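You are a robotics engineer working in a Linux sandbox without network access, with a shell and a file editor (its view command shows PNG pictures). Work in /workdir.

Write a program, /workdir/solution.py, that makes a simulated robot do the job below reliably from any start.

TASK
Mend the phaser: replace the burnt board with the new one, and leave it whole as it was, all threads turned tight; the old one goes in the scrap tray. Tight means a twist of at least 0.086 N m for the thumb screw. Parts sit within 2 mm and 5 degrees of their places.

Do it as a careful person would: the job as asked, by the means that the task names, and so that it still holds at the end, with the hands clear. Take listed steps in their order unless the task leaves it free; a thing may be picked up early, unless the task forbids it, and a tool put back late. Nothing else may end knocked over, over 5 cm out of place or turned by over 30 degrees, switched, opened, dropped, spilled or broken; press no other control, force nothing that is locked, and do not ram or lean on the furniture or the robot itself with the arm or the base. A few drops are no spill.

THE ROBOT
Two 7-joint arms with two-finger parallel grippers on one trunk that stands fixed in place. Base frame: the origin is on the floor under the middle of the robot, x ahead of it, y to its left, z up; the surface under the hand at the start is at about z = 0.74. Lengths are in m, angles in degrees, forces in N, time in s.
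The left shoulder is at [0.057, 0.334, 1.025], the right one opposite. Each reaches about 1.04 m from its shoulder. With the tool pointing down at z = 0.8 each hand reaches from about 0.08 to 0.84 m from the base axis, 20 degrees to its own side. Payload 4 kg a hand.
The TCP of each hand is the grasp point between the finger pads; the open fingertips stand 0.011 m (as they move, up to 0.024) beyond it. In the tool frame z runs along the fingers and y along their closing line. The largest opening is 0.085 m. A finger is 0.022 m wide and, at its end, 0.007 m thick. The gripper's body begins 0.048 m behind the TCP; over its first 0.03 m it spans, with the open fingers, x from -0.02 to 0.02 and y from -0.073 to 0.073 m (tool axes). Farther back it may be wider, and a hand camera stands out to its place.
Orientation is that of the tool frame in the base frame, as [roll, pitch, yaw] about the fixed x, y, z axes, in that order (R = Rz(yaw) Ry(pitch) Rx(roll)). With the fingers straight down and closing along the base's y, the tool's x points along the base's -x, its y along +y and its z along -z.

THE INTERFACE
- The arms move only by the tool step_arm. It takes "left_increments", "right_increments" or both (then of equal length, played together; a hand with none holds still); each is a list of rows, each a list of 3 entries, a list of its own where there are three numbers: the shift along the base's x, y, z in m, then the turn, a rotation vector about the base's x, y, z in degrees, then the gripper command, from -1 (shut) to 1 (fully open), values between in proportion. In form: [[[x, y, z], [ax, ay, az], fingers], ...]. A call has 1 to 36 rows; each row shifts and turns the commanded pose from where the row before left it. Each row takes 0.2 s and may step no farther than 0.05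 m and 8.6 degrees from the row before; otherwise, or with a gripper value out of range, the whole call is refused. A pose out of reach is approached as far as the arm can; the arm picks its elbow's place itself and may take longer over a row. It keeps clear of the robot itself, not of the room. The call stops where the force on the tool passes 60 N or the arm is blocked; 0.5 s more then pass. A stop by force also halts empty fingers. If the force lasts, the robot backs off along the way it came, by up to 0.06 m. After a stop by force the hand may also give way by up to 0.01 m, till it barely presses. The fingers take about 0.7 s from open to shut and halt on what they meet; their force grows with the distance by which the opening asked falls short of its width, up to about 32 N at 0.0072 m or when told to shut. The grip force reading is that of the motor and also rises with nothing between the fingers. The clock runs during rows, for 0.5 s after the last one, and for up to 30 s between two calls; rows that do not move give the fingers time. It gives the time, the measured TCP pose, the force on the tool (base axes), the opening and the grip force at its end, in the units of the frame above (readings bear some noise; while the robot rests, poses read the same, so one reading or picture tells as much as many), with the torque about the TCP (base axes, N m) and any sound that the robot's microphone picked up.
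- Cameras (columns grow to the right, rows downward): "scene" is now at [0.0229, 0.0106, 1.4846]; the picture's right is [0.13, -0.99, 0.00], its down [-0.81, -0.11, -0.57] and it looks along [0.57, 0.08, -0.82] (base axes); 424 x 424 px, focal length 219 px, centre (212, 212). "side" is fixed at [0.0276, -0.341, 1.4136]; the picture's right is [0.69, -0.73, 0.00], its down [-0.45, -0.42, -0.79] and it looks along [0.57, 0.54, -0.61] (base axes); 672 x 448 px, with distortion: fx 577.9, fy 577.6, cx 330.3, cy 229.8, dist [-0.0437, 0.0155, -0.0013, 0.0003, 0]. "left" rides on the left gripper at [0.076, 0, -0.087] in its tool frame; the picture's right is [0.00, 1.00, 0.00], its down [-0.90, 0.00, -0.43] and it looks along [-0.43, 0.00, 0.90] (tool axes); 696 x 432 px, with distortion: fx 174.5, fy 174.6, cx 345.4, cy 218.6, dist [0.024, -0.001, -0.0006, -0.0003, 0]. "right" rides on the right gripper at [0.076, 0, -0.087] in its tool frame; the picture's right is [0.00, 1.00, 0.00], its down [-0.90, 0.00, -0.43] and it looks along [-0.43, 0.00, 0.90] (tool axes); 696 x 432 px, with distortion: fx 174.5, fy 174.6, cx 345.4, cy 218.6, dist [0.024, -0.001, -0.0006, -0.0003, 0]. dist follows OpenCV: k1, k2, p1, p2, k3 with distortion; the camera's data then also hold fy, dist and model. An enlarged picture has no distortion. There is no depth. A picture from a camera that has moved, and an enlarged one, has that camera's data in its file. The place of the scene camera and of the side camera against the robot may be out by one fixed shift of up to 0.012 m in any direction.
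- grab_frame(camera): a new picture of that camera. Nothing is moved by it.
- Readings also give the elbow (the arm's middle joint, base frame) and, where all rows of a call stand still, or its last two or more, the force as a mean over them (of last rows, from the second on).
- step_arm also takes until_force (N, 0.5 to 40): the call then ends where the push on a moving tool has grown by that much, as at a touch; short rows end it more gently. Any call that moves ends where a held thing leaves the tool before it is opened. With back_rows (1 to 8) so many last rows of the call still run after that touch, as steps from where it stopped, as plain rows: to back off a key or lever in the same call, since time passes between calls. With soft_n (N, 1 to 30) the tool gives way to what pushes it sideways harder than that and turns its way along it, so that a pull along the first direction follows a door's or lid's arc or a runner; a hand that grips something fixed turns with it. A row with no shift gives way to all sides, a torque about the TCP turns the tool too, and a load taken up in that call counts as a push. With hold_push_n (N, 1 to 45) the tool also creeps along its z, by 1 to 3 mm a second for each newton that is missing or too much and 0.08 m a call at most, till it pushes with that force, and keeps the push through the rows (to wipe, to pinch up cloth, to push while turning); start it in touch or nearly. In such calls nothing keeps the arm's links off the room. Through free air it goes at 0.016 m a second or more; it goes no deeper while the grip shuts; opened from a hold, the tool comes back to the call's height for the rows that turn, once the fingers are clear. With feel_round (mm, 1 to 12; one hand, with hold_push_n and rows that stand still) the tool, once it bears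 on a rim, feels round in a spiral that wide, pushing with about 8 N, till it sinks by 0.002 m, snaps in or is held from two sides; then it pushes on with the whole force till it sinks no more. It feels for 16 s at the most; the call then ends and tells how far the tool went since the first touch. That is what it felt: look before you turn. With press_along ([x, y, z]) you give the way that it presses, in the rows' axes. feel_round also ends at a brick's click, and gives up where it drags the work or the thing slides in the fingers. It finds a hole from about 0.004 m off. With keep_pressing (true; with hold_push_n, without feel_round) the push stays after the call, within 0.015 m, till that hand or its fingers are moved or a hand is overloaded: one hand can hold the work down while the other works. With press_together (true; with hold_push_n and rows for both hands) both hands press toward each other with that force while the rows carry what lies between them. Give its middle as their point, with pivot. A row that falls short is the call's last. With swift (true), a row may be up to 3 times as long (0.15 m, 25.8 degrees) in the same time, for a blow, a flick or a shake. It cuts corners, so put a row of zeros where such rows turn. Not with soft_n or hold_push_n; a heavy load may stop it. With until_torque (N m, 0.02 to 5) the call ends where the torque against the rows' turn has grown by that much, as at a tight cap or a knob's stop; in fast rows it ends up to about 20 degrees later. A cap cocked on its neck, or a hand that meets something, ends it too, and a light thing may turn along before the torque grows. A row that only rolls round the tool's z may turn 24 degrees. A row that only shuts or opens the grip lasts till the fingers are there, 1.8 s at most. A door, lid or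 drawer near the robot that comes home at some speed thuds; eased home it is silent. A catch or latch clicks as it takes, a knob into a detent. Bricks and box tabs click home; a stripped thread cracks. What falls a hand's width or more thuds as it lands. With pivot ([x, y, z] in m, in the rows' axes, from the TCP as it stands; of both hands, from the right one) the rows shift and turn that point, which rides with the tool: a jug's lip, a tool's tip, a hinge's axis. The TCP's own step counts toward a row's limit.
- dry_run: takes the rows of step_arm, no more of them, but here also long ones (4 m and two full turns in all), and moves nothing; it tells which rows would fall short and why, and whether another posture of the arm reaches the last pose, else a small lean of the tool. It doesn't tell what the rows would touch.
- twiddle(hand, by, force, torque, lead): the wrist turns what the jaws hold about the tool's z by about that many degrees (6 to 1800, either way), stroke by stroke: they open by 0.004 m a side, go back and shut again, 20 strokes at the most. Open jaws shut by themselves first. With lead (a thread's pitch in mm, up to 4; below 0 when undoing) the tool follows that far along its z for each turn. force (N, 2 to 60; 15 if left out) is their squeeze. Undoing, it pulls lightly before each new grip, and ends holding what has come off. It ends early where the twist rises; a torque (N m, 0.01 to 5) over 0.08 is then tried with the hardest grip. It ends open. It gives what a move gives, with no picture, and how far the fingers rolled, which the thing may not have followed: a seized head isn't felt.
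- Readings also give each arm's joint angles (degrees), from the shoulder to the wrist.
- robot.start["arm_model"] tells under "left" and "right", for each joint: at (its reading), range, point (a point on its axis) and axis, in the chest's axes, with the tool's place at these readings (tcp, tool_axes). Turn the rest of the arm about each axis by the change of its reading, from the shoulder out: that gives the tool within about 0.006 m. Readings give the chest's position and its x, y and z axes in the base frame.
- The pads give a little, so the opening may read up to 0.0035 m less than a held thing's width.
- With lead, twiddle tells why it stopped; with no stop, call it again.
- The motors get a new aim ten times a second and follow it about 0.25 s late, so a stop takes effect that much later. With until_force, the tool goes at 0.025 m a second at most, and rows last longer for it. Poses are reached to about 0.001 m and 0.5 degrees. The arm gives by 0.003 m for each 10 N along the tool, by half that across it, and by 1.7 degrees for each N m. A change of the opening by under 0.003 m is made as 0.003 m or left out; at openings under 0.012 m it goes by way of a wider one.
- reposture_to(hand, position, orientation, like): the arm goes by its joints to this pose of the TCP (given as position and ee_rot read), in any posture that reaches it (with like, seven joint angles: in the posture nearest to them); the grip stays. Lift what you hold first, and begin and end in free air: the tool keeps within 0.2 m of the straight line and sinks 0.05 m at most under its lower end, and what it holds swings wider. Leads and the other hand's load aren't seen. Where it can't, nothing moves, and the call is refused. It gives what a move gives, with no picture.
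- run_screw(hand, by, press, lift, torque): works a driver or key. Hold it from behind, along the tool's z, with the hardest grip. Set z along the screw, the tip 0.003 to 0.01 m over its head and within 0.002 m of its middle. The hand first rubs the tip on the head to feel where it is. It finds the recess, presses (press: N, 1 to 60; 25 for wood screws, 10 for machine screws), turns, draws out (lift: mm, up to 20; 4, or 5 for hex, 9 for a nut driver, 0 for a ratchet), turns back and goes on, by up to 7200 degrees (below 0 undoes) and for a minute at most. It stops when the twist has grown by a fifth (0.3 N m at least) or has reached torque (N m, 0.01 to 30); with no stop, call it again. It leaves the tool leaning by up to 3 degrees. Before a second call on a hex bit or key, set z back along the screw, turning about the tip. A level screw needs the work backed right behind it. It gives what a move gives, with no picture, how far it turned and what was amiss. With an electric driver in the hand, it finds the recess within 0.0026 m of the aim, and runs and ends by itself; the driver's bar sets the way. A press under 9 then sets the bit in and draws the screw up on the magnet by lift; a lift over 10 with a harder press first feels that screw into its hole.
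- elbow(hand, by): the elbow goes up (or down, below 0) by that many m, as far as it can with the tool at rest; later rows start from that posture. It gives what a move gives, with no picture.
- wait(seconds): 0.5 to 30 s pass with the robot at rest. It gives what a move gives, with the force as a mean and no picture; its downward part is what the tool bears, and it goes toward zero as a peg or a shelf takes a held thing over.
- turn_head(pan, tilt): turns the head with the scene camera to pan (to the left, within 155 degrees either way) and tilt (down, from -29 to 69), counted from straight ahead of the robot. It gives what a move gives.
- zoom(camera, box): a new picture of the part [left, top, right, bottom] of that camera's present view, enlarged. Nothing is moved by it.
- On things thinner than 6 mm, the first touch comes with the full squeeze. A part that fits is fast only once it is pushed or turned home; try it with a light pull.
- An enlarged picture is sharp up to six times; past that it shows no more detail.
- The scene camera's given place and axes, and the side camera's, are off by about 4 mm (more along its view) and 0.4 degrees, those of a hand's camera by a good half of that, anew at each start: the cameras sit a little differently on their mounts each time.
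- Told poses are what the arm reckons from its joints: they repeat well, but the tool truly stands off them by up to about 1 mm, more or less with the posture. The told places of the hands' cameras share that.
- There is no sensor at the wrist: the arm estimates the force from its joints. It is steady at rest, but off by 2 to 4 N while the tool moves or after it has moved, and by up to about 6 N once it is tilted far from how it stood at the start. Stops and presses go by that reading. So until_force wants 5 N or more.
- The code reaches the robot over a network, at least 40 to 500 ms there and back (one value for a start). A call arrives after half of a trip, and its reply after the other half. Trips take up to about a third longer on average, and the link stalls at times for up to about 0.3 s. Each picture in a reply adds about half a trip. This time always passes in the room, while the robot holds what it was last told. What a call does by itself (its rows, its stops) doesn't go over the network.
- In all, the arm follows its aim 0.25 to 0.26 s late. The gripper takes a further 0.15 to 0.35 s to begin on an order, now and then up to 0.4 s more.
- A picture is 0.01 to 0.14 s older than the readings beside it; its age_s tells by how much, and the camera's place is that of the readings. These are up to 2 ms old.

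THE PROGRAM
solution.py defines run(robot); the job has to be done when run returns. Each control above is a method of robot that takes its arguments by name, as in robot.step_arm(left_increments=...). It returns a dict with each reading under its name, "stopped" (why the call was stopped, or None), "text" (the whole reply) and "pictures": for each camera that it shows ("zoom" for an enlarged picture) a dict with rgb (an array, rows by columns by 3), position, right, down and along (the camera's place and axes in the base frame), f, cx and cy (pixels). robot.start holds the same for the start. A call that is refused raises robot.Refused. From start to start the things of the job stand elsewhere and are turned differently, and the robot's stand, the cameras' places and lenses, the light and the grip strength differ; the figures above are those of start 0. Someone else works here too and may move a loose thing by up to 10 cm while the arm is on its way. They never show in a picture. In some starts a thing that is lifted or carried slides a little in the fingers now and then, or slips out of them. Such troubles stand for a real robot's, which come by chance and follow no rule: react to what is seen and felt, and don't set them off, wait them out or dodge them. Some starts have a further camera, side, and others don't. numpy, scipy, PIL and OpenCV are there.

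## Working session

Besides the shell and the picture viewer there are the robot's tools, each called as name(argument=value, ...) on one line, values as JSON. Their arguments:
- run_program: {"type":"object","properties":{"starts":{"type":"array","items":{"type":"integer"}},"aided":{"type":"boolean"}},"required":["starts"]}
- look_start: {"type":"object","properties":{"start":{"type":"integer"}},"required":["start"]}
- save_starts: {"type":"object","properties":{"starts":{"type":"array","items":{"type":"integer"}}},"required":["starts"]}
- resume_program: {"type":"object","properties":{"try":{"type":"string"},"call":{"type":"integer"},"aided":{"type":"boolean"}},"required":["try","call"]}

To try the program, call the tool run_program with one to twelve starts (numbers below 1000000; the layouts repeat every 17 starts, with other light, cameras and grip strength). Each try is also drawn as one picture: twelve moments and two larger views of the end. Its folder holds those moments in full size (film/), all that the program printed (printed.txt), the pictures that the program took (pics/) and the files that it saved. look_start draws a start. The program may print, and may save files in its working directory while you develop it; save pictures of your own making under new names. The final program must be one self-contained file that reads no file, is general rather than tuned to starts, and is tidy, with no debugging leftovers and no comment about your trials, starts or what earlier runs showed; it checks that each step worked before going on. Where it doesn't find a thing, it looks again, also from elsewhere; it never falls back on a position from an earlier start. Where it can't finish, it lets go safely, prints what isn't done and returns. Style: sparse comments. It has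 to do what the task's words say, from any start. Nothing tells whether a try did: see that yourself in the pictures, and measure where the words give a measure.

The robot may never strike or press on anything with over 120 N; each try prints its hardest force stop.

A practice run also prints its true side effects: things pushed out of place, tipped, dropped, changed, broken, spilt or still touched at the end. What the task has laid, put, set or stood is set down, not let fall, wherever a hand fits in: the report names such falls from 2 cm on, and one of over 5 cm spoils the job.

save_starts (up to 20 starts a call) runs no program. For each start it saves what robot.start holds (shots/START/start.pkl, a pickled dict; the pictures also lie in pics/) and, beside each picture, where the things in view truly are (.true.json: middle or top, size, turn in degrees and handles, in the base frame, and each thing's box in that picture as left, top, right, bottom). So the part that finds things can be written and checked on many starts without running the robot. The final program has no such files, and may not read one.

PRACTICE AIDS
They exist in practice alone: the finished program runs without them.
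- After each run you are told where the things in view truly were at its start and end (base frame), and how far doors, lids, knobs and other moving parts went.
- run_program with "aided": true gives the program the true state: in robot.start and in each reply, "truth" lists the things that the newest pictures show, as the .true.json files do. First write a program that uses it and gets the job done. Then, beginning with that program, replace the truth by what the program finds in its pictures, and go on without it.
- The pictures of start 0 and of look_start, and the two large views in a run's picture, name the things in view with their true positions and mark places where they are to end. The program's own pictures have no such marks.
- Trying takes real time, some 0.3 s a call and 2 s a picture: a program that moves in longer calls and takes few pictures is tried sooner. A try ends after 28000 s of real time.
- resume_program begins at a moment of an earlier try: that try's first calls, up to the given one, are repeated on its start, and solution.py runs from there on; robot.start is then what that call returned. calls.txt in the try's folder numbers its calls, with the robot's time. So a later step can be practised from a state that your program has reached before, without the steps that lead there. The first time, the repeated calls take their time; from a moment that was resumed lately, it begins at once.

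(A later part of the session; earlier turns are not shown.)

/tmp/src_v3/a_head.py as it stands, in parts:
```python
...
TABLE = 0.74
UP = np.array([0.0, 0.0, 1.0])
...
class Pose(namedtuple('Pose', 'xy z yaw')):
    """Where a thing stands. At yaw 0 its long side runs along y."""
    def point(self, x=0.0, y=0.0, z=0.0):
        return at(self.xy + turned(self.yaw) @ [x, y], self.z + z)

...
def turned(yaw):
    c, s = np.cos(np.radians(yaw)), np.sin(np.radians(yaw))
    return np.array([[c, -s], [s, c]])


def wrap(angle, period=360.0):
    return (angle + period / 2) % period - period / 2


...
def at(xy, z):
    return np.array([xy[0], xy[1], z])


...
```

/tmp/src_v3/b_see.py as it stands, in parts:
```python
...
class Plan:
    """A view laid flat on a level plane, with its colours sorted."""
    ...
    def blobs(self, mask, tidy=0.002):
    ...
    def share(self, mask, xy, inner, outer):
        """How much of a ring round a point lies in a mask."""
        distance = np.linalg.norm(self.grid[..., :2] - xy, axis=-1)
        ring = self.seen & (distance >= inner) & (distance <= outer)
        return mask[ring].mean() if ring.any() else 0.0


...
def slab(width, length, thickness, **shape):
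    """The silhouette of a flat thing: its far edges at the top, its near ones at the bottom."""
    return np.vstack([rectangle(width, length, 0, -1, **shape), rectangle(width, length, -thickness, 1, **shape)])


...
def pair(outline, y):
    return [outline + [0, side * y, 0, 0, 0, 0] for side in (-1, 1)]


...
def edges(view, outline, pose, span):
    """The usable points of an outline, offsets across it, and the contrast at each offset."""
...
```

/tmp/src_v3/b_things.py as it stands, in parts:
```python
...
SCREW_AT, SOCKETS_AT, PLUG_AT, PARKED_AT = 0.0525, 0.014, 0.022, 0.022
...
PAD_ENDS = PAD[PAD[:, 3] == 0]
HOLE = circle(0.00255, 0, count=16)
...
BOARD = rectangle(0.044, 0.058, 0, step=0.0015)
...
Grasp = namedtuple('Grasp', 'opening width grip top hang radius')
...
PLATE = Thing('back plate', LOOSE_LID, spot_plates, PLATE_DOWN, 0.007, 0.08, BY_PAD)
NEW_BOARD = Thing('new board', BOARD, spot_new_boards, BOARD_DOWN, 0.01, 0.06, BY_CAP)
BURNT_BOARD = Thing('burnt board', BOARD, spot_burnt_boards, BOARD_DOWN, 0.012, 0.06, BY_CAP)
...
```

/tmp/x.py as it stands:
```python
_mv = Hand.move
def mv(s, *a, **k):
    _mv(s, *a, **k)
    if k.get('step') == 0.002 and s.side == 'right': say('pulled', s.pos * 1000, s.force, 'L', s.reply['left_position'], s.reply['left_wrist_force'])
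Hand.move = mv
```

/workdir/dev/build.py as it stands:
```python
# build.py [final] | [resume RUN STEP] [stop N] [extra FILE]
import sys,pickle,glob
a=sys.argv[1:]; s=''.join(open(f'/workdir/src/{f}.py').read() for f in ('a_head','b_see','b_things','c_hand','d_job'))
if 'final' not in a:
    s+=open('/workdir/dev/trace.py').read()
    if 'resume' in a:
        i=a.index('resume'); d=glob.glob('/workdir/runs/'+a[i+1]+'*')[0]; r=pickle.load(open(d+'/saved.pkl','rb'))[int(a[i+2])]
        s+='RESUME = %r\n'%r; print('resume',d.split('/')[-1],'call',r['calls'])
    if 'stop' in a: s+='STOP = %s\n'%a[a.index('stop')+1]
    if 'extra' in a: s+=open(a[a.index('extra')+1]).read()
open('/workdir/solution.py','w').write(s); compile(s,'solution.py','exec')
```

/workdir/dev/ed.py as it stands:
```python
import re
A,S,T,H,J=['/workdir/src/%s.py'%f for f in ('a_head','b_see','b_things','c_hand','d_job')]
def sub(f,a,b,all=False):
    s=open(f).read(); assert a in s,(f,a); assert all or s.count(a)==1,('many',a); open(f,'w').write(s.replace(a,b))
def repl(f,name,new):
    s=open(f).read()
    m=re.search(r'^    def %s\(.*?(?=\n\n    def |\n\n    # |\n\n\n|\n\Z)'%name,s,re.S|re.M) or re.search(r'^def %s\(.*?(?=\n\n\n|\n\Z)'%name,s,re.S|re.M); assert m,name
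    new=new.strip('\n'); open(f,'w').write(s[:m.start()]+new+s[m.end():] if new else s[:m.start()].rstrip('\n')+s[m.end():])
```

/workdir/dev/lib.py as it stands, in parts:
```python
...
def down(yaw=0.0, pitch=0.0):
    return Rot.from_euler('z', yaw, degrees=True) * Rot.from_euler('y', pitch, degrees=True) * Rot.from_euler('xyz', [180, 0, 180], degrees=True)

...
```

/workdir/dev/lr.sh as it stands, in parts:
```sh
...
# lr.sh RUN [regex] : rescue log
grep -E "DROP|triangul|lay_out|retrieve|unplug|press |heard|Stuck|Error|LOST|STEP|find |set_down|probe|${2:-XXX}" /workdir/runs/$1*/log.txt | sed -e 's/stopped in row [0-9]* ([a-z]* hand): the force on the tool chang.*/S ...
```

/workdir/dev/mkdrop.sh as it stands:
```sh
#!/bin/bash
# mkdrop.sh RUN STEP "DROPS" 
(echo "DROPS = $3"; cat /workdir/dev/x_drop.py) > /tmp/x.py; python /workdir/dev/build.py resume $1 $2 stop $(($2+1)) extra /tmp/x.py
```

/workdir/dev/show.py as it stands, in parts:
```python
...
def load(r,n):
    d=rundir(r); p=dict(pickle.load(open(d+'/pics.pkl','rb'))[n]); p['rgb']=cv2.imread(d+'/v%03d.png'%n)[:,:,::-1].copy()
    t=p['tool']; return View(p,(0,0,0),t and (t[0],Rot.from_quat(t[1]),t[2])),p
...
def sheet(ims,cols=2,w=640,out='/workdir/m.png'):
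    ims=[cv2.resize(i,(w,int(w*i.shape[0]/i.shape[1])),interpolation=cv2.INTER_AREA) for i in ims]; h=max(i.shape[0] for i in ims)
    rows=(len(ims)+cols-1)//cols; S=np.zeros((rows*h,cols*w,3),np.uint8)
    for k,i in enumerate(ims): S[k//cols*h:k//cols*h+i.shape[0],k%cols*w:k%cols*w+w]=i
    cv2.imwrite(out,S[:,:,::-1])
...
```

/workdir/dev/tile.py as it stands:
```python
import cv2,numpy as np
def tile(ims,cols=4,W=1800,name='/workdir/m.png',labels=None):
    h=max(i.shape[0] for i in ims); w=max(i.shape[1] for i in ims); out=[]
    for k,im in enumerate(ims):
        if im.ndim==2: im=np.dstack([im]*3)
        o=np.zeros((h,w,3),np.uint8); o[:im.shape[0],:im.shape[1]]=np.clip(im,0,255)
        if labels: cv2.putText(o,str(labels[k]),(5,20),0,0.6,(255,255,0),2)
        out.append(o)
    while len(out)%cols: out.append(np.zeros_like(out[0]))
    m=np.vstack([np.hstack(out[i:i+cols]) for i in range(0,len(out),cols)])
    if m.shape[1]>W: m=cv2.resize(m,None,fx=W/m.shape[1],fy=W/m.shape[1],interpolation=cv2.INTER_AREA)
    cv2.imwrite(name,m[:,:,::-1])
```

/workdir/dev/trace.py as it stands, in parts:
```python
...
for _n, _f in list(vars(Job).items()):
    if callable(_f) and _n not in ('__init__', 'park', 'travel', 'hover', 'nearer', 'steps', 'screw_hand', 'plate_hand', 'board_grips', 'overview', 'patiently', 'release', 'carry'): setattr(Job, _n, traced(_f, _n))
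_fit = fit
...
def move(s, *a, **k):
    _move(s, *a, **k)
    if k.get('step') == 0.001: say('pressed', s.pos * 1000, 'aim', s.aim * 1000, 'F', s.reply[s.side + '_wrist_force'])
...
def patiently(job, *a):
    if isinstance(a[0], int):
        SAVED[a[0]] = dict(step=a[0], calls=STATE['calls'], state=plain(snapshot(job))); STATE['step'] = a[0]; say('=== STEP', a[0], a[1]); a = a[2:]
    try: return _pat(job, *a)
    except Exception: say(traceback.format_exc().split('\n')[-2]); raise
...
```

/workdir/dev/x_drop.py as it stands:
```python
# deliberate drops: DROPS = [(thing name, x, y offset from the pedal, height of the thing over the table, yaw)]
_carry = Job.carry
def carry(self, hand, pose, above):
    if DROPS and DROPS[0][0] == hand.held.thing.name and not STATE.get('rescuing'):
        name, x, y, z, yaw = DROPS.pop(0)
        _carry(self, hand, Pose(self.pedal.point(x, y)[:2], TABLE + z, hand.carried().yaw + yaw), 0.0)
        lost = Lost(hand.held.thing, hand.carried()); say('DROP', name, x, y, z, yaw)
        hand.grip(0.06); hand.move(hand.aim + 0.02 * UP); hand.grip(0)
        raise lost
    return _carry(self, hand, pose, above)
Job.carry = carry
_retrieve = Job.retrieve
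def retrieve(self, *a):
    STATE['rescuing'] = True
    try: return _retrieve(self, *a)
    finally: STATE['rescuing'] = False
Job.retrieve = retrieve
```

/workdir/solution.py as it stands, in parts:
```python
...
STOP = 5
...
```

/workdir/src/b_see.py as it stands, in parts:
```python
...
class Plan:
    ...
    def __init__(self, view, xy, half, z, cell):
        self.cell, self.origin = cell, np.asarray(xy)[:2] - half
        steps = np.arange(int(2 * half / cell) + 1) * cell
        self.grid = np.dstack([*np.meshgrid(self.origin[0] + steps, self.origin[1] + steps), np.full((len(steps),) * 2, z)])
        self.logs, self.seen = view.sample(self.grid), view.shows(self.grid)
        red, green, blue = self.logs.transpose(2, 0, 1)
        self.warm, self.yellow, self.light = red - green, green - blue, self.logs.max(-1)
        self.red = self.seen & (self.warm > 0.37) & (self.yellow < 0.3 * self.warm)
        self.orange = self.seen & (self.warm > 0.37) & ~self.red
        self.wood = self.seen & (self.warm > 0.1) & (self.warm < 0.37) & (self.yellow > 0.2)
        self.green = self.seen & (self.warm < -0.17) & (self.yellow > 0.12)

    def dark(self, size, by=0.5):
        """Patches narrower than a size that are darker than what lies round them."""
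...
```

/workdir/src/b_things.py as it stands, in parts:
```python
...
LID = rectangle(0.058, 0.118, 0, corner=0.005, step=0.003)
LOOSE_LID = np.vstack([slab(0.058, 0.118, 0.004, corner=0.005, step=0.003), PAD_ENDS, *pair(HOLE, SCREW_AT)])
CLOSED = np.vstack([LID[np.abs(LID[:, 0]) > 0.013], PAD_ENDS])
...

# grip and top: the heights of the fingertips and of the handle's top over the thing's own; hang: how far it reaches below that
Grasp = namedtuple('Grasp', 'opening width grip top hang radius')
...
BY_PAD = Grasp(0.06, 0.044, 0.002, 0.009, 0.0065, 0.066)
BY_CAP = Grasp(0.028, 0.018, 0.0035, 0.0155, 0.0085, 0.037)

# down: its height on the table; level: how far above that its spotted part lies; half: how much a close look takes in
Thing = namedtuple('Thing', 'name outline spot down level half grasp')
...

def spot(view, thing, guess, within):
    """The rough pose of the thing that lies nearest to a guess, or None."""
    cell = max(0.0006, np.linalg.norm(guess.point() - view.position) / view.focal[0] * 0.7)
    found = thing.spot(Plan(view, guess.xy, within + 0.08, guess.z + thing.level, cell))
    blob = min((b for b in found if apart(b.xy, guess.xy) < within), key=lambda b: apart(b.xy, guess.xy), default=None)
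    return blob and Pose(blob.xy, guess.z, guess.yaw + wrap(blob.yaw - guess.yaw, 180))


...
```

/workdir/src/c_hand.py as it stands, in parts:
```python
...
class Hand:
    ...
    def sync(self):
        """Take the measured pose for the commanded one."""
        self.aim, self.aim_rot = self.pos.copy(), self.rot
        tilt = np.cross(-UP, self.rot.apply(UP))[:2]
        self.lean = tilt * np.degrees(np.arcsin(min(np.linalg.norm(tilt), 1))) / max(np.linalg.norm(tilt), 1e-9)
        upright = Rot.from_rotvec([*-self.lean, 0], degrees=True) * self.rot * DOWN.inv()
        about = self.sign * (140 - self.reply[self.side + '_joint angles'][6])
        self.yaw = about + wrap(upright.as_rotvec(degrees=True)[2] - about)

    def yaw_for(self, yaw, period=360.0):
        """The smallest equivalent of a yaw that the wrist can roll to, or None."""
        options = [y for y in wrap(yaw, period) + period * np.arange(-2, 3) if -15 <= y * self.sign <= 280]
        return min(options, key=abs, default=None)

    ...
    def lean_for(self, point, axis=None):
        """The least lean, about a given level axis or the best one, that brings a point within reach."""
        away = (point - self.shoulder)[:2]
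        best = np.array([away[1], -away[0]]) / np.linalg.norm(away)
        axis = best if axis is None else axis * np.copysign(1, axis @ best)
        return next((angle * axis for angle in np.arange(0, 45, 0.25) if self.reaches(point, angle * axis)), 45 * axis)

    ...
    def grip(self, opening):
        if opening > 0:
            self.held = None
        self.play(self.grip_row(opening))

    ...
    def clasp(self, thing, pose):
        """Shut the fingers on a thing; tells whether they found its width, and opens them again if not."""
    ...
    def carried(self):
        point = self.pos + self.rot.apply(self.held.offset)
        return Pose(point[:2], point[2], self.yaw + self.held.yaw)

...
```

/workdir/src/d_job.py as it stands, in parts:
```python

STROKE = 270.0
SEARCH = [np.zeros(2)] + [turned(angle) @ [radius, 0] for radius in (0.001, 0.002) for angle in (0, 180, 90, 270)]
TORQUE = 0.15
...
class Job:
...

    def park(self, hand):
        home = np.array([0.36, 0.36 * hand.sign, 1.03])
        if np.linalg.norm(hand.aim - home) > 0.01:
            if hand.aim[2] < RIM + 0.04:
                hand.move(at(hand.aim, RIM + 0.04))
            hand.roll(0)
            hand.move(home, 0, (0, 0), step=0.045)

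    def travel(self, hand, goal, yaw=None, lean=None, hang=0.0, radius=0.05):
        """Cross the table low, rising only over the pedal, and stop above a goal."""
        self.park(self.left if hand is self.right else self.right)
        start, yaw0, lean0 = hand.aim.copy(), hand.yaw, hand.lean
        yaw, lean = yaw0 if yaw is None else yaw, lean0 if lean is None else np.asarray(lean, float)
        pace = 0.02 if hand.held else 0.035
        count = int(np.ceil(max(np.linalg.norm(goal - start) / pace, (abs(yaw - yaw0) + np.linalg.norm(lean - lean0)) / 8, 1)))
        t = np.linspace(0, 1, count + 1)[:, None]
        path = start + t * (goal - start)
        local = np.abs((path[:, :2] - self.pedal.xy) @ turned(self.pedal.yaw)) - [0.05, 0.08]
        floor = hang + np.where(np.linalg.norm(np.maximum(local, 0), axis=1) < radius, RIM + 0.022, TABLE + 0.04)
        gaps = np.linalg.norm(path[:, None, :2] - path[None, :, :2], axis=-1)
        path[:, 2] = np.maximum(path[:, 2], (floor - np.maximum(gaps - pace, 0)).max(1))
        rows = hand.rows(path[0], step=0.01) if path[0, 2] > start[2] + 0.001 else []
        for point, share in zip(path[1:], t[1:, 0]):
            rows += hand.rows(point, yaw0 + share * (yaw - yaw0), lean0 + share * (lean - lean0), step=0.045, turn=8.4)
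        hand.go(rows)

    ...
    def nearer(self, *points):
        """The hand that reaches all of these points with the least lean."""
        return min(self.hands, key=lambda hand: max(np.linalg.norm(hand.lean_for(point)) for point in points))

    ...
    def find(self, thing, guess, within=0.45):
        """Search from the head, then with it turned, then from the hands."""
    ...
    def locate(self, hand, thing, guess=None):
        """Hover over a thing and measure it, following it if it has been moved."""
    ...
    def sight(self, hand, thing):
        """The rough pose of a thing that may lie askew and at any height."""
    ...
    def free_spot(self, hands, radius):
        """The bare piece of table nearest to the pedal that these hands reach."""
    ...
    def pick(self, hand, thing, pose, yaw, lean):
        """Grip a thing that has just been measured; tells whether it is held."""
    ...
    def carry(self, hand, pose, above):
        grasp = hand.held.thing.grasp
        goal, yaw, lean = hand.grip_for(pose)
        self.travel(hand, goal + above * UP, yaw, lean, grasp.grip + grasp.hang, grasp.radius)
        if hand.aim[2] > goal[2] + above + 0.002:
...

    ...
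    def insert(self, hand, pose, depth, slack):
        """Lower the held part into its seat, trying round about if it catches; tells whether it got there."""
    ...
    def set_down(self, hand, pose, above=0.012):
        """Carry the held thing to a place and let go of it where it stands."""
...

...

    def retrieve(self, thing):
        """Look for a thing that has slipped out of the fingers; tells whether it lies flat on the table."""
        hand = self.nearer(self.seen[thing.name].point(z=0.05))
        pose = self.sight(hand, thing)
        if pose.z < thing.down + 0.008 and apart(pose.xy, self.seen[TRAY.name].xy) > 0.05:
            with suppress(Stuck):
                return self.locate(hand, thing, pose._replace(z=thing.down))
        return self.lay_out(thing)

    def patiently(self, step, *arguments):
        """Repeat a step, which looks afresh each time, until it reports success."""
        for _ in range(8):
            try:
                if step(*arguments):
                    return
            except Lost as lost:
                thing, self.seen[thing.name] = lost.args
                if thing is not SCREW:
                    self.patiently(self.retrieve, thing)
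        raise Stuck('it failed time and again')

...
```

View /workdir/m.png

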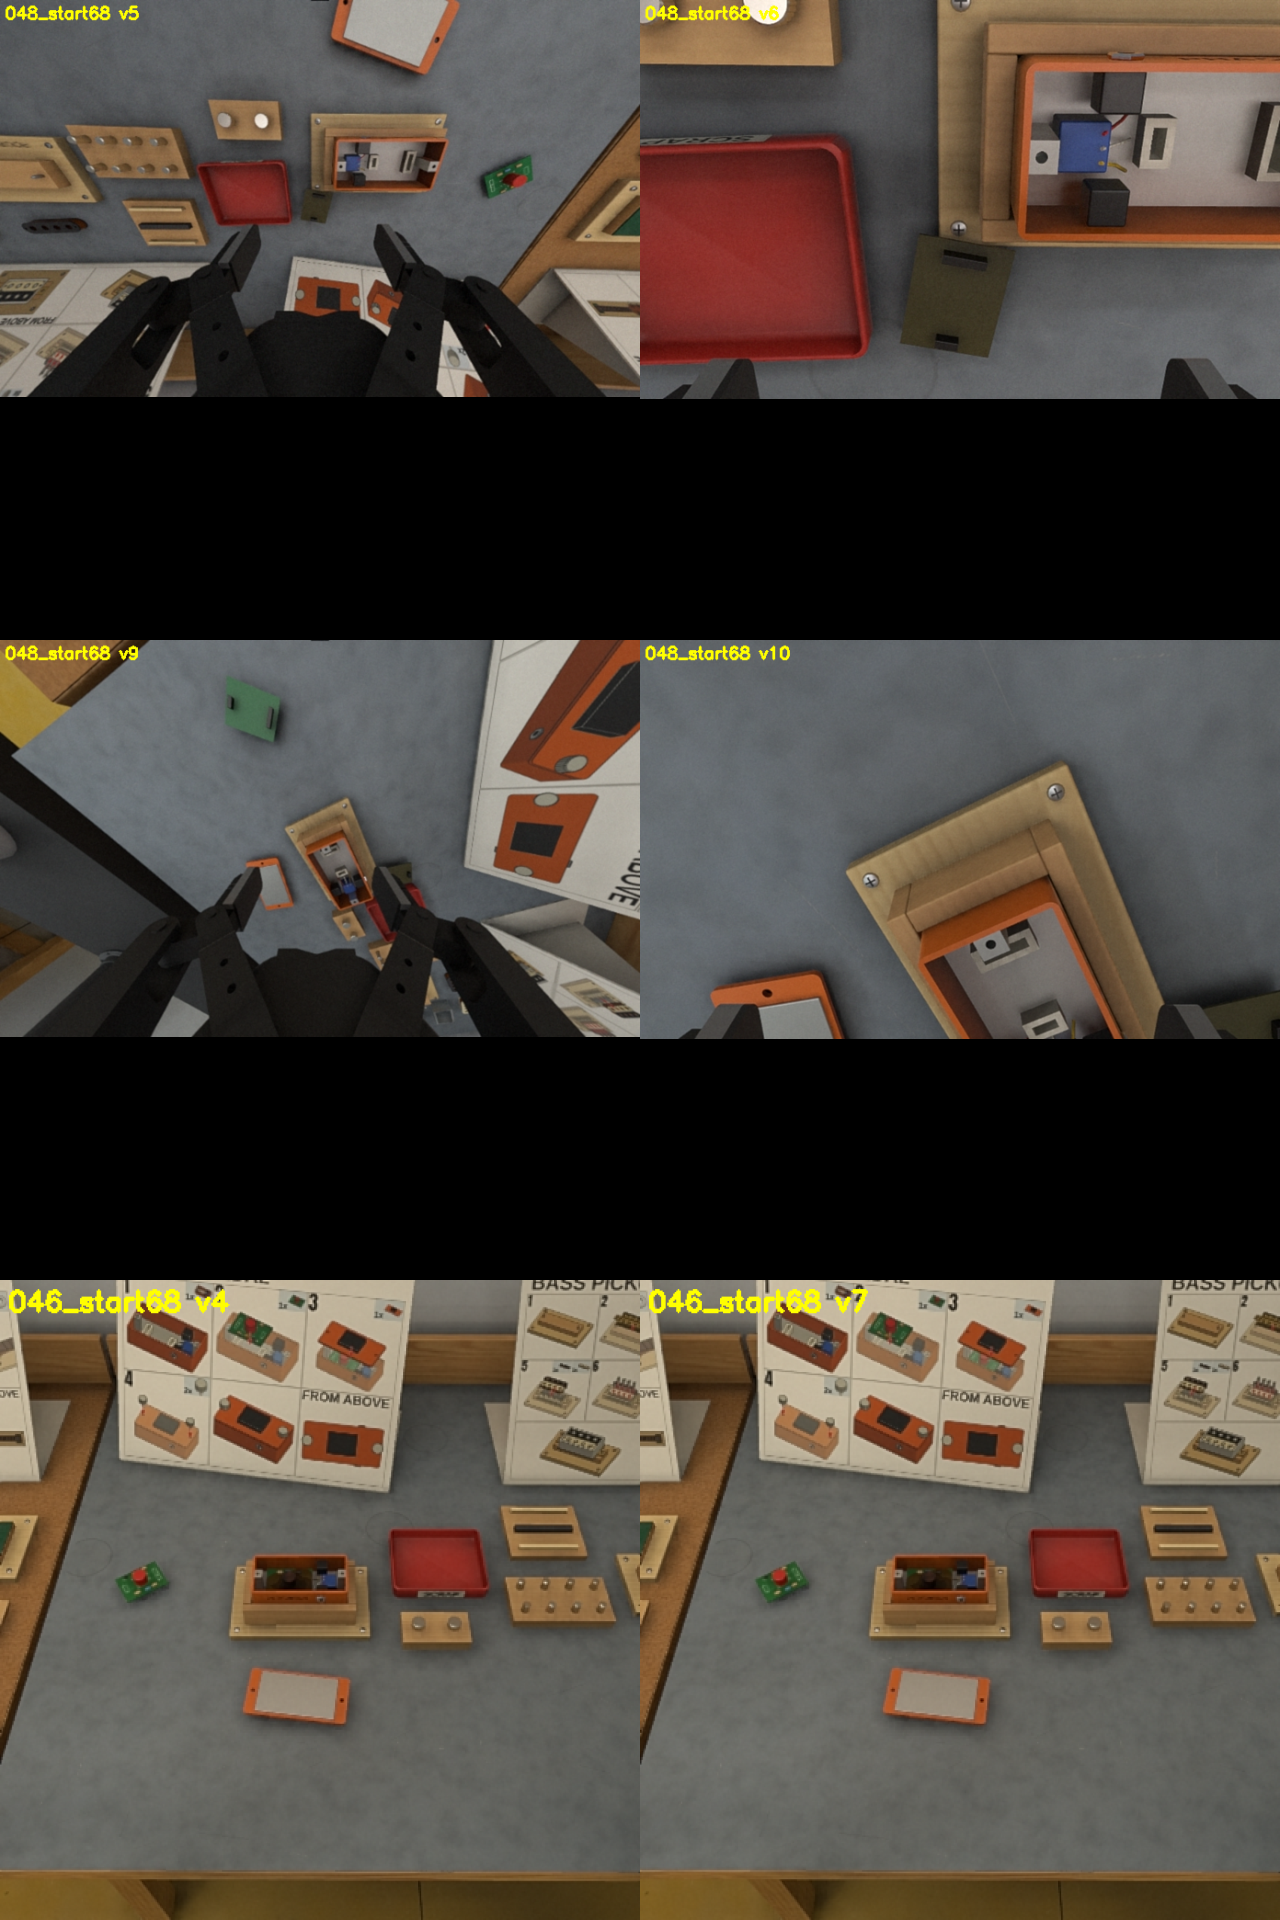

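```bash
cd /workdir && cp -r src /tmp/src_v4 && python - <<'EOF'
import sys; sys.path.insert(0,'dev')
from ed import *
sub(S,"""        self.green = self.seen & (self.warm < -0.17) & (self.yellow > 0.12)
""","""        self.green = self.seen & (self.warm < -0.17) & (self.yellow > 0.12)
        self.olive = self.seen & (np.abs(self.warm) < 0.12) & (self.yellow > 0.17)
""")
sub(T,"""# grip and top:""",'''def spot_plate_undersides(plan):
    """Pale panels between two orange ends."""
    if not plan.orange.any():
        return []
    pale = plan.seen & (plan.warm < 0.2) & (plan.light > np.percentile(plan.light[plan.orange], 90) - 0.35)
    return [b for b in plan.blobs(pale, 0.004) if 0.08 < b.long < 0.104 and 0.044 < b.short < 0.062 and b.fill > 0.8
            and all(plan.share(plan.orange, b.xy + turned(b.yaw) @ [0, side * 0.053], 0, 0.008) > 0.3 for side in (-1, 1))]


def spot_board_undersides(plan, colour):
    return [b for b in plan.blobs(colour, 0.003) if 0.05 < b.long < 0.068 and 0.036 < b.short < 0.056 and b.fill > 0.7
            and plan.share(colour, b.xy, 0, 0.01) > 0.8]


# grip and top:''')
sub(T,"""

def spot(view, thing""",'''

def upturned(thing, outline, thickness, width, spotter):
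    """The same thing standing on its handle, to be taken by its long edges."""
    grasp = Grasp(width + 0.012, width, -0.0075 - thickness, 0.007, thickness + thing.grasp.top, thing.grasp.radius)
    return thing._replace(outline=outline, spot=spotter, down=TABLE + grasp.hang, level=0.0, grasp=grasp)


SIDES = {thing.name: (thing, upturned(thing, *underside)) for thing, *underside in (
    (PLATE, BARE_LID, 0.004, 0.058, spot_plate_undersides),
    (NEW_BOARD, BOARD, 0.0016, 0.044, lambda plan: spot_board_undersides(plan, plan.green)),
    (BURNT_BOARD, BOARD, 0.0016, 0.044, lambda plan: spot_board_undersides(plan, plan.olive)))}


def spot(view, thing''')
sub(T,"LOOSE_LID = np.vstack([slab(0.058, 0.118, 0.004, corner=0.005, step=0.003), PAD_ENDS, *pair(HOLE, SCREW_AT)])",
"""BARE_LID = np.vstack([slab(0.058, 0.118, 0.004, corner=0.005, step=0.003), *pair(HOLE, SCREW_AT)])
LOOSE_LID = np.vstack([BARE_LID, PAD_ENDS])""")
sub(H,"""        tilt = np.cross(-UP, self.rot.apply(UP))[:2]
        self.lean = tilt * np.degrees(np.arcsin(min(np.linalg.norm(tilt), 1))) / max(np.linalg.norm(tilt), 1e-9)
""","""        along = self.rot.apply(UP)
        tilt = np.cross(-UP, along)[:2]
        self.lean = tilt * np.degrees(np.arctan2(np.linalg.norm(tilt), -along[2])) / max(np.linalg.norm(tilt), 1e-9)
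""")
sub(J,"""        self.park(self.left if hand is self.right else self.right)
""","""        self.park(self.other(hand))
""")
sub(J,"""    def park(self, hand):""","""    def other(self, hand):
        return self.left if hand is self.right else self.right

    def park(self, hand):""")
sub(J,"pace = 0.02 if hand.held else 0.035\n        count = int(np.ceil(max(np.linalg.norm(goal - start) / pace,","count = int(np.ceil(max(np.linalg.norm(goal - start) / PACE,")
sub(J,"np.maximum(gaps - pace, 0)","np.maximum(gaps - PACE, 0)")
sub(J,"STROKE = 270.0\n","PACE, STROKE = 0.035, 270.0\n")
sub(J,"""    def retrieve(self, thing):
        \"\"\"Look for a thing that has slipped out of the fingers; tells whether it lies flat on the table.\"\"\"
        hand = self.nearer(self.seen[thing.name].point(z=0.05))
        pose = self.sight(hand, thing)
""",'''    def turn_over(self, thing, underside):
        """Lift an upturned thing by its edges, and let the other hand take it by its handle and set it down."""
        giver = self.nearer(self.find(underside, self.seen[thing.name]._replace(z=underside.down)).point(z=0.05))
        taker, meeting = self.other(giver), at(self.free_spot(self.hands, thing.grasp.radius), TABLE + 0.15)
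        giver.grip(0.085)
        pose = self.locate(giver, underside)
        yaw = giver.yaw_for(pose.yaw + 90, 180)
        if not self.pick(giver, underside, pose, yaw, giver.lean_for(pose.point(z=0.02), turned(yaw)[:, 1])):
            return False
        self.carry(giver, Pose(meeting[:2], underside.down, pose.yaw), 0.03)
        giver.move(meeting, 90 * giver.sign, (-90 * giver.sign, 0))
        face = meeting + [0, giver.sign * EDGE_GRIP, 0]
        taker.grip(thing.grasp.opening)
        taker.move(face + [0, taker.sign * 0.06, 0], 0, (-90 * taker.sign, 0))
        taker.move(face + [0, taker.sign * thing.grasp.grip, 0], step=0.008)
        keeper = taker if taker.clasp(thing, Pose(face[:2], face[2], 0)) else giver
        idle = self.other(keeper)
        idle.grip(0.075)
        idle.move(idle.aim + [0, idle.sign * 0.1, 0])
        keeper.move(lean=(0, 0))
        self.set_down(keeper, keeper.carried()._replace(z=keeper.held.thing.down), 0.025)
        return False

    def retrieve(self, thing, underside):
        """Look for a thing that has slipped out of the fingers; tells whether it lies flat on the table."""
        hand = self.nearer(self.seen[thing.name].point(z=0.05))
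        try:
            pose = self.sight(hand, thing)
        except Stuck:
            return self.turn_over(thing, underside)
''')
sub(J,"self.patiently(self.retrieve, thing)","self.patiently(self.retrieve, *SIDES[thing.name])")
sub(T,"-0.0075 - thickness","-EDGE_GRIP - thickness")
sub(T,"BY_CAP = Grasp(0.028, 0.018, 0.0035, 0.0155, 0.0085, 0.037)\n","BY_CAP = Grasp(0.028, 0.018, 0.0035, 0.0155, 0.0085, 0.037)\nEDGE_GRIP = 0.0075  # how far the fingertips reach past a thing that is held by its edges\n")
EOF
sed -i "s/'park', 'travel',/'other', 'park', 'travel',/" dev/trace.py
cat > dev/t10.py <<'EOF'
# undersides: detections in all stored views vs. truth
import sys,glob,pickle; sys.path.insert(0,'/workdir/dev')
from show import *
from multiprocessing import Pool
import cv2; cv2.setNumThreads(1)
def one(d):
    out=[]; r=d.split('/')[-1]
    try: P=pickle.load(open(d+'/pics.pkl','rb'))
    except Exception: return out
    for n,p in enumerate(P):
        wide = p['tool'] is None or p['f']<900
        if not wide and r[:3]<'046': continue
        v,_=load(r,n); c=v.position+v.axes[2]*(TABLE-v.position[2])/v.axes[2][2]
        for name,(t,u) in SIDES.items():
            s=spot(v,u,Pose(c[:2],u.down,0),0.45 if wide else 0.1)
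            T=[x for x in p['truth'] if x['name']==name and x.get('tilt',0)>150]
            if s or T: out.append((r,n,name,None if not s else (np.round(s.xy*1000),round(s.yaw)),[(np.round(np.array(x['centre'][:2])*1000),x['yaw']+90) for x in T], int(p['f'])))
    return out
with Pool(8) as pool:
    for o in pool.map(one,sorted(sum([glob.glob('/workdir/runs/%s*'%a) for a in sys.argv[1:]],[]))):
        for l in o: print(*l)
EOF
nproc; time python dev/t10.py 046 048 | cut -c1-120
```

```text
2
046_start68 2 back plate (array([413.,  41.]), -7) [(array([414.,  41.]), -7.0)] 522
046_start68 3 back plate None [(array([414.,  41.]), -7.0)] 522
046_start68 4 back plate (array([408.,  30.]), -7) [(array([414.,  41.]), -7.0)] 459
046_start68 5 back plate None [(array([414.,  41.]), -7.0)] 542
046_start68 6 back plate None [(array([414.,  41.]), -7.0)] 536
046_start68 7 back plate (array([408.,  30.]), -7) [(array([414.,  41.]), -7.0)] 459
046_start68 8 back plate None [(array([414.,  41.]), -7.0)] 557
046_start68 9 back plate None [(array([414.,  41.]), -7.0)] 557
046_start68 10 back plate (array([407.,  30.]), -7) [(array([414.,  41.]), -7.0)] 459
046_start68 11 back plate (array([408.,  29.]), -7) [(array([414.,  41.]), -7.0)] 800
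046_start68 12 back plate (array([409.,  28.]), -7) [(array([414.,  41.]), -7.0)] 673
046_start68 12 new board (array([640., 453.]), -90) [] 673
046_start68 13 back plate None [(array([414.,  41.]), -7.0)] 673
046_start68 14 back plate (array([414.,  43.]), -7) [(array([414.,  41.]), -7.0)] 398
046_start68 15 back plate (array([414.,  43.]), -7) [(array([414.,  41.]), -7.0)] 397
048_start68 1 back plate (array([412.,  39.]), -15) [(array([412.,  39.]), -16.0)] 174
048_start68 1 new board (array([645., 475.]), -90) [] 174
048_start68 2 back plate None [(array([412.,  39.]), -16.0)] 604
048_start68 3 back plate None [(array([412.,  39.]), -16.0)] 859
048_start68 4 back plate None [(array([412.,  39.]), -16.0)] 585
048_start68 5 back plate None [(array([412.,  39.]), -16.0)] 174
048_start68 5 burnt board (array([629., -40.]), 79) [(array([630., -40.]), 79.0)] 174
048_start68 6 back plate None [(array([412.,  39.]), -16.0)] 612
048_start68 6 burnt board (array([629., -40.]), 79) [(array([630., -40.]), 79.0)] 612
048_start68 7 back plate None [(array([412.,  39.]), -16.0)] 1049
048_start68 7 burnt board None [(array([630., -40.]), 79.0)] 1049
048_start68 8 back plate None [(array([412.,  39.]), -16.0)] 791
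048_start68 8 burnt board None [(array([630., -40.]), 79.0)] 791
048_start68 9 back plate None [(array([412.,  39.]), -16.0)] 174
048_start68 9 new board (array([541., 271.]), 47) [(array([540., 270.]), 226.0)] 174
048_start68 9 burnt board None [(array([630., -40.]), 79.0)] 174
048_start68 10 back plate None [(array([412.,  39.]), -16.0)] 612
048_start68 10 new board None [(array([540., 270.]), 226.0)] 612
048_start68 10 burnt board None [(array([630., -40.]), 79.0)] 612
real	1m42.208s
user	2m34.303s
sys	0m26.918s
```

```bash
cd /workdir && python - <<'EOF'
import sys; sys.path.insert(0,'dev')
from show import *
for r,n in (('046_start68',12),('048_start68',1)):
    v,p=load(r,n); pl=Plan(v,(0.64,0.47),0.15,TABLE+0.017,0.001)
    print([ (np.round(b.xy*1000),round(b.long*1000),round(b.short*1000),round(b.fill,2), round(pl.share(pl.wood,b.xy,0.035,0.045),2)) for b in pl.blobs(pl.green,0.003) if b.long>0.03])
    if n==12: im=np.exp(pl.logs).clip(0,255).astype(np.uint8)
print([(t['name'],t['centre'],t['size']) for t in p['truth'] if t['centre'][1]>0.4 and t['centre'][0]>0.6])
EOF
dev/mkdrop.sh 045_start68 3 "[('back plate', -0.04, 0, 0.096, 0)]"
```

```text
[(array([640., 453.]), 62, 37, 0.96, np.float64(0.67))]
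[(array([644., 475.]), 64, 38, 0.95, np.float64(0.91))]
resume 045_start68 call 84Traceback (most recent call last):
  File "<stdin>", line 7, in <module>
KeyError: 'centre'
```

resume_program(try="045_start68", call=84, aided=true)

```text
start 68: the program ran to its end; ended at 521 s after 118 calls; force stops 0; side effects: none; picture: runs/054_start68/film.png
truly, at the start (base frame, m): back plate middle [0.55, 0.04, 0.813], turned -90.0 degrees; new board middle [0.582, 0.253, 0.752], turned 123.0 degrees; thumb screw middle [0.55, 0.093, 0.813], turned -90.0 degrees; thumb screw middle [0.55, -0.013, 0.813], turned -90.0 degrees; scrap top [0.612, -0.143, 0.744], turned -90.0 degrees; pole piece middle [0.532, -0.246, 0.759], turned -90.0 degrees; pole piece middle [0.568, -0.246, 0.759], turned -90.0 degrees; pole piece middle [0.532, -0.278, 0.759], turned -90.0 degrees; pole piece middle [0.568, -0.278, 0.759], turned -90.0 degrees; pole piece middle [0.532, -0.31, 0.759], turned -90.0 degrees; screw block middle [0.505, -0.13, 0.749], turned -90.0 degrees; pole piece middle [0.568, -0.31, 0.759], turned -90.0 degrees; pole block middle [0.55, -0.294, 0.748], turned -90.0 degrees; pole piece middle [0.532, -0.342, 0.759], turned -90.0 degrees; pole piece middle [0.568, -0.342, 0.759], turned -90.0 degrees; scrap tray middle [0.612, -0.143, 0.751], turned -90.0 degrees
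truly, at the end (base frame, m): back plate middle [0.46, 0.196, 0.748], turned 90.0 degrees; new board middle [0.582, 0.253, 0.752], turned 123.0 degrees; thumb screw middle [0.505, -0.107, 0.759], turned 91.0 degrees; thumb screw middle [0.505, -0.152, 0.759], turned 88.0 degrees; burnt board middle [0.55, 0.054, 0.792], turned -90.0 degrees; scrap top [0.612, -0.143, 0.744], turned -90.0 degrees; pole piece middle [0.532, -0.342, 0.759], turned -90.0 degrees; pole piece middle [0.532, -0.31, 0.759], turned -90.0 degrees; bone top nut middle [0.515, 0.451, 0.753], turned 0.0 degrees; pole piece middle [0.532, -0.278, 0.759], turned -90.0 degrees; bush nut middle [0.495, 0.499, 0.752], turned -39.0 degrees; pole piece middle [0.532, -0.246, 0.759], turned -90.0 degrees; pole piece middle [0.568, -0.342, 0.759], turned -90.0 degrees; pole piece middle [0.568, -0.31, 0.759], turned -90.0 degrees; pole block middle [0.55, -0.294, 0.748], turned -90.0 degrees; pole piece middle [0.568, -0.278, 0.759], turned -90.0 degrees
ran through at 520 s
```

```bash
cd /workdir && sed -e 's/stopped in row [0-9]* ([a-z]* hand): the force on the tool chang.*/STOP/' -e 's/  */ /g' runs/054_start68/log.txt | sed -n '/turn_over/,$p' | grep -v "spot v" | sed -E 's/(T v[0-9]+).*(back [^;]*).*/\1 \2/' | cut -c1-200; python - <<'EOF'
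import cv2,glob,numpy as np
fs=sorted(glob.glob('/workdir/runs/054_start68/film/*'))
print(fs)
EOF
tail -48 runs/054_start68/calls.txt | tr '\n' ';'
```

```text
 412 #143 turn_over back plate back plate
 412 #143 find back plate <577.6 44.6 753.0 y90.0>
 414 #146 T v13 back 425 40 748 y-3 t180
 414 #146 -> <419.3 28.7 753.0 y177.4>
 414 #146 free_spot (R L) 0.066
 415 #149 T v14 back 425 40 748 y-3 t180
 415 #149 -> [0.4598 0.2026]
 416 #150 locate R back plate
 420 #152 T v15 back 425 40 748 y-3 t180
 420 #153 T v16 back 425 40 748 y-3 t180
 422 #155 T v17 back 425 40 748 y-3 t180
 422 #156 T v18 back 425 40 748 y-3 t180
 424 #158 T v19 back 425 40 748 y-3 t180
 424 #159 T v20 back 425 40 748 y-3 t180
 426 #161 T v21 back 425 40 748 y-3 t180
 426 #161 fit v21 248 <425.1 40.6 753.0 y177.4> q0.81 from <426.1 40.8 753.0 y177.4>
 426 #161 -> <425.1 40.6 753.0 y177.4>
 426 #161 pick R back plate <425.1 40.6 753.0 y177.4> -92.6 [0.0000 -0.0000]
 432 #165 * r {'until_force': 8} [424.6 41. 741.5] [179.9, 0.1, 87.4] F [-1.5, -0.9, 1.0] w 0.0699 
 432 #166 T v22 back 425 40 748 y-3 t180
 432 #166 fit v22 248 <425.3 41.4 753.0 y177.3> q0.56 from <425.1 40.6 753.0 y177.4>
 437 #170 settled [-0.6 0.5 0.2] lean [ 0. -0.] yaw -92.6 J [47, 48, 3, 91, -3, 42, 44]
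 439 #171 -> True
 462 #181 set_down L <460.2 196.5 746.2 y0.0> 0.025
 473 #186 * l {'until_force': 6} [460.1 196.5 747.9] [179.7, -0.3, 180.0] F [-2.8, 1.3, 0.7] w 0.0441 STOP
 476 #188 -> False
 476 #188 -> False
 476 #188 retrieve back plate back plate
 476 #188 sight R back plate
 476 #188 both_sides R <459.9 196.3 770.0 y-0.0> 0.16 0
 488 #194 T v23 back 460 196 748 y180 t0
 492 #196 T v24 back 460 196 748 y180 t0
 492 #196 -> (v23 v24)
 492 #196 triangulate ((v23 v24) back plate <459.9 196.3 746.2 y-0.0>) -> <459.6 196.6 745.0 y0.0>
 492 #196 -> <459.6 196.6 745.0 y0.0>
 492 #196 locate R back plate <459.6 196.6 746.2 y0.0>
 513 #198 T v25 back 460 196 748 y180 t0
 513 #198 fit v25 276 <459.0 196.9 746.2 y0.2> q0.76 from <458.4 196.9 746.2 y0.0>
 513 #198 -> <459.0 196.9 746.2 y0.2>
 513 #198 -> <459.0 196.9 746.2 y0.2>
 513 #198 take_plate_off 
 513 #198 -> True
 513 #198 withdraw 
['/workdir/runs/054_start68/film/00_293s.png', '/workdir/runs/054_start68/film/01_303s.png', '/workdir/runs/054_start68/film/02_356s.png', '/workdir/runs/054_start68/film/03_357s.png', '/workdir/runs/054_start68/film/04_390s.png', '/workdir/runs/054_start68/film/05_392s.png', '/workdir/runs/054_start68/film/06_398s.png', '/workdir/runs/054_start68/film/07_414s.png', '/workdir/runs/054_start68/film/08_439s.png', '/workdir/runs/054_start68/film/09_462s.png', '/workdir/runs/054_start68/film/10_514s.png', '/workdir/runs/054_start68/film/11_521s.png']
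155 421.8 s zoom;156 422.1 s grab_frame;157 423.6 s step_arm;158 423.7 s zoom;159 424.0 s grab_frame;160 425.6 s step_arm;161 425.7 s zoom;162 427.2 s step_arm;163 429.1 s step_arm;164 430.5 s step_arm;165 432.4 s step_arm;166 432.5 s zoom;167 433.6 s step_arm;168 434.6 s step_arm;169 435.6 s step_arm;170 436.6 s step_arm;171 438.6 s step_arm;172 442.0 s step_arm;173 443.4 s step_arm;174 446.6 s step_arm;175 448.1 s step_arm;176 451.3 s step_arm;177 453.7 s step_arm;178 455.6 s step_arm;179 456.8 s step_arm;180 458.4 s step_arm;181 461.7 s step_arm;182 463.4 s step_arm;183 466.6 s step_arm;184 468.2 s step_arm;185 469.4 s step_arm;186 473.3 s step_arm;187 474.5 s step_arm;188 475.5 s step_arm;189 476.7 s step_arm;190 478.1 s step_arm;191 480.2 s step_arm;192 484.5 s step_arm;193 488.0 s step_arm;194 488.2 s zoom;195 491.7 s step_arm;196 491.9 s zoom;197 513.0 s step_arm;198 513.1 s zoom;199 514.3 s step_arm;200 515.5 s step_arm;201 519.3 s step_arm;202 520.5 s step_arm;
```

```bash
cd /workdir && python - <<'EOF'
import sys; sys.path.insert(0,'dev')
from show import *
ims=[]
for n in (15,21):
    v,p=load('054_start68',n); pl=Plan(v,(0.425,0.04),0.12,TABLE+0.013,0.0006)
    pale = pl.seen & (pl.warm < 0.2) & (pl.light > np.percentile(pl.light[pl.orange], 90) - 0.35)
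    print([ (np.round(b.xy*1000),round(b.long*1000),round(b.short*1000),round(b.fill,2),[round(pl.share(pl.orange, b.xy + turned(b.yaw) @ [0, side * 0.053], 0, 0.008),2) for side in (-1,1)]) for b in pl.blobs(pale,0.004) if b.long>0.03])
    ims+= [v.rgb]
ims.append(cv2.imread('runs/054_start68/film/09_462s.png')[:,:,::-1])
sheet(ims,3,420)
EOF
```

```text
[(array([426.,  41.]), 93, 52, 0.75, [np.float64(0.86), np.float64(0.82)])]
[(array([426.,  41.]), 93, 52, 0.98, [np.float64(0.86), np.float64(0.84)])]
```

View /workdir/m.png

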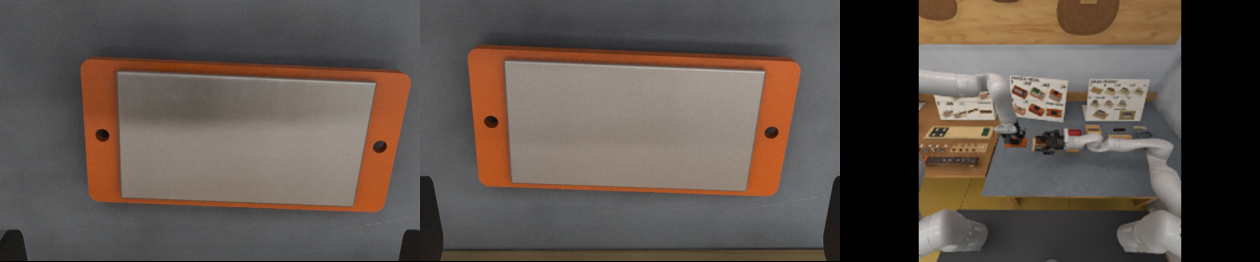

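```bash
cd /workdir && python - <<'EOF'
import sys; sys.path.insert(0,'dev')
from ed import *
repl(T,'spot_plate_undersides','''
def spot_plate_undersides(plan):
    """Orange frames round a panel of bare metal."""
    frames = plan.blobs(cv2.dilate(plan.orange.astype(np.uint8), None), 0)
    return [b for b in frames if 0.11 < b.long < 0.13 and 0.052 < b.short < 0.072
            and all(plan.share(plan.orange, b.xy + turned(b.yaw) @ [0, y], 0, 0.012) < 0.2 for y in (-0.03, 0, 0.03))]
''')
sub(T,"0.05 < b.long < 0.068 and 0.036 < b.short < 0.056 and b.fill > 0.7","0.05 < b.long < 0.068 and 0.04 < b.short < 0.056 and b.fill > 0.7")
sub(T,"return blob and Pose(blob.xy, guess.z, guess.yaw + wrap(blob.yaw - guess.yaw, 180))","return blob and Pose(blob.xy, guess.z, blob.yaw)")
sub(J,"self.set_down(keeper, keeper.carried()._replace(z=keeper.held.thing.down), 0.025)","self.set_down(keeper, Pose(meeting[:2], keeper.held.thing.down, 180), 0.025)")
sub(J,"self.find(underside, self.seen[thing.name]._replace(z=underside.down))","self.find(underside, self.seen[thing.name]._replace(z=underside.down), 0.35)")
EOF
python dev/t10.py 046 054 048| awk '$0 !~ /None/ || $NF<480 || $1 ~ /054/' | cut -c1-120
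```

```text
046_start68 2 back plate (array([417.,  41.]), -7) [(array([414.,  41.]), -7.0)] 522
046_start68 4 back plate (array([406.,  29.]), -7) [(array([414.,  41.]), -7.0)] 459
046_start68 7 back plate (array([405.,  29.]), -7) [(array([414.,  41.]), -7.0)] 459
046_start68 10 back plate (array([405.,  29.]), -7) [(array([414.,  41.]), -7.0)] 459
046_start68 11 back plate (array([406.,  29.]), -7) [(array([414.,  41.]), -7.0)] 800
046_start68 12 back plate (array([407.,  28.]), -7) [(array([414.,  41.]), -7.0)] 673
046_start68 14 back plate (array([414.,  41.]), -7) [(array([414.,  41.]), -7.0)] 398
046_start68 15 back plate (array([414.,  43.]), -7) [(array([414.,  41.]), -7.0)] 397
048_start68 1 back plate (array([412.,  39.]), -16) [(array([412.,  39.]), -16.0)] 174
048_start68 5 back plate None [(array([412.,  39.]), -16.0)] 174
048_start68 5 burnt board (array([629., -40.]), 79) [(array([630., -40.]), 79.0)] 174
048_start68 6 burnt board (array([629., -40.]), 79) [(array([630., -40.]), 79.0)] 612
048_start68 9 back plate None [(array([412.,  39.]), -16.0)] 174
048_start68 9 new board (array([541., 271.]), 47) [(array([540., 270.]), 226.0)] 174
048_start68 9 burnt board None [(array([630., -40.]), 79.0)] 174
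054_start68 2 back plate (array([428.,  40.]), -3) [(array([425.,  40.]), -3.0)] 522
054_start68 3 back plate None [(array([425.,  40.]), -3.0)] 522
054_start68 4 back plate (array([417.,  29.]), -3) [(array([425.,  40.]), -3.0)] 459
054_start68 5 back plate None [(array([425.,  40.]), -3.0)] 542
054_start68 6 back plate None [(array([425.,  40.]), -3.0)] 542
054_start68 7 back plate (array([417.,  29.]), -3) [(array([425.,  40.]), -3.0)] 459
054_start68 8 back plate (array([418.,  28.]), -3) [(array([425.,  40.]), -3.0)] 800
054_start68 9 back plate (array([418.,  27.]), -3) [(array([425.,  40.]), -3.0)] 673
054_start68 10 back plate None [(array([425.,  40.]), -3.0)] 673
054_start68 11 back plate (array([425.,  40.]), -3) [(array([425.,  40.]), -3.0)] 398
054_start68 12 back plate (array([426.,  42.]), -3) [(array([425.,  40.]), -3.0)] 397
054_start68 13 back plate (array([417.,  29.]), -3) [(array([425.,  40.]), -3.0)] 459
054_start68 14 back plate (array([417.,  29.]), -3) [(array([425.,  40.]), -3.0)] 459
054_start68 15 back plate (array([425.,  41.]), -3) [(array([425.,  40.]), -3.0)] 858
054_start68 16 back plate (array([424.,  41.]), -3) [(array([425.,  40.]), -3.0)] 174
054_start68 17 back plate (array([425.,  41.]), -3) [(array([425.,  40.]), -3.0)] 858
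054_start68 18 back plate (array([425.,  41.]), -2) [(array([425.,  40.]), -3.0)] 174
054_start68 19 back plate (array([425.,  40.]), -3) [(array([425.,  40.]), -3.0)] 836
054_start68 20 back plate (array([425.,  41.]), -3) [(array([425.,  40.]), -3.0)] 174
054_start68 21 back plate (array([424.,  41.]), -3) [(array([425.,  40.]), -3.0)] 903
054_start68 22 back plate None [(array([425.,  40.]), -3.0)] 542
```

```bash
cd /workdir && cat > dev/mkdrop.sh <<'EOF'
#!/bin/bash
# mkdrop.sh RUN STEP STOP "DROPS"
(echo "P,B,N='back plate','burnt board','new board'; DROPS = $4"; cat /workdir/dev/x_drop.py) > /tmp/x.py; python /workdir/dev/build.py resume $1 $2 stop $3 extra /tmp/x.py
EOF
(python dev/t10.py 045 > /tmp/fp.txt 2>&1 &) ; dev/mkdrop.sh 045_start68 3 7 "[(P,-0.052,0,0.096,0),(B,0.028,-0.078,0.098,0),(B,0.02,-0.066,0.098,0),(N,0,0.08,0.098,30),(N,-0.02,0.07,0.098,0),(N,-0.04,0.03,0.098,0),(P,-0.033,0.01,0.096,0)]"
```

```text
resume 045_start68 call 84
```

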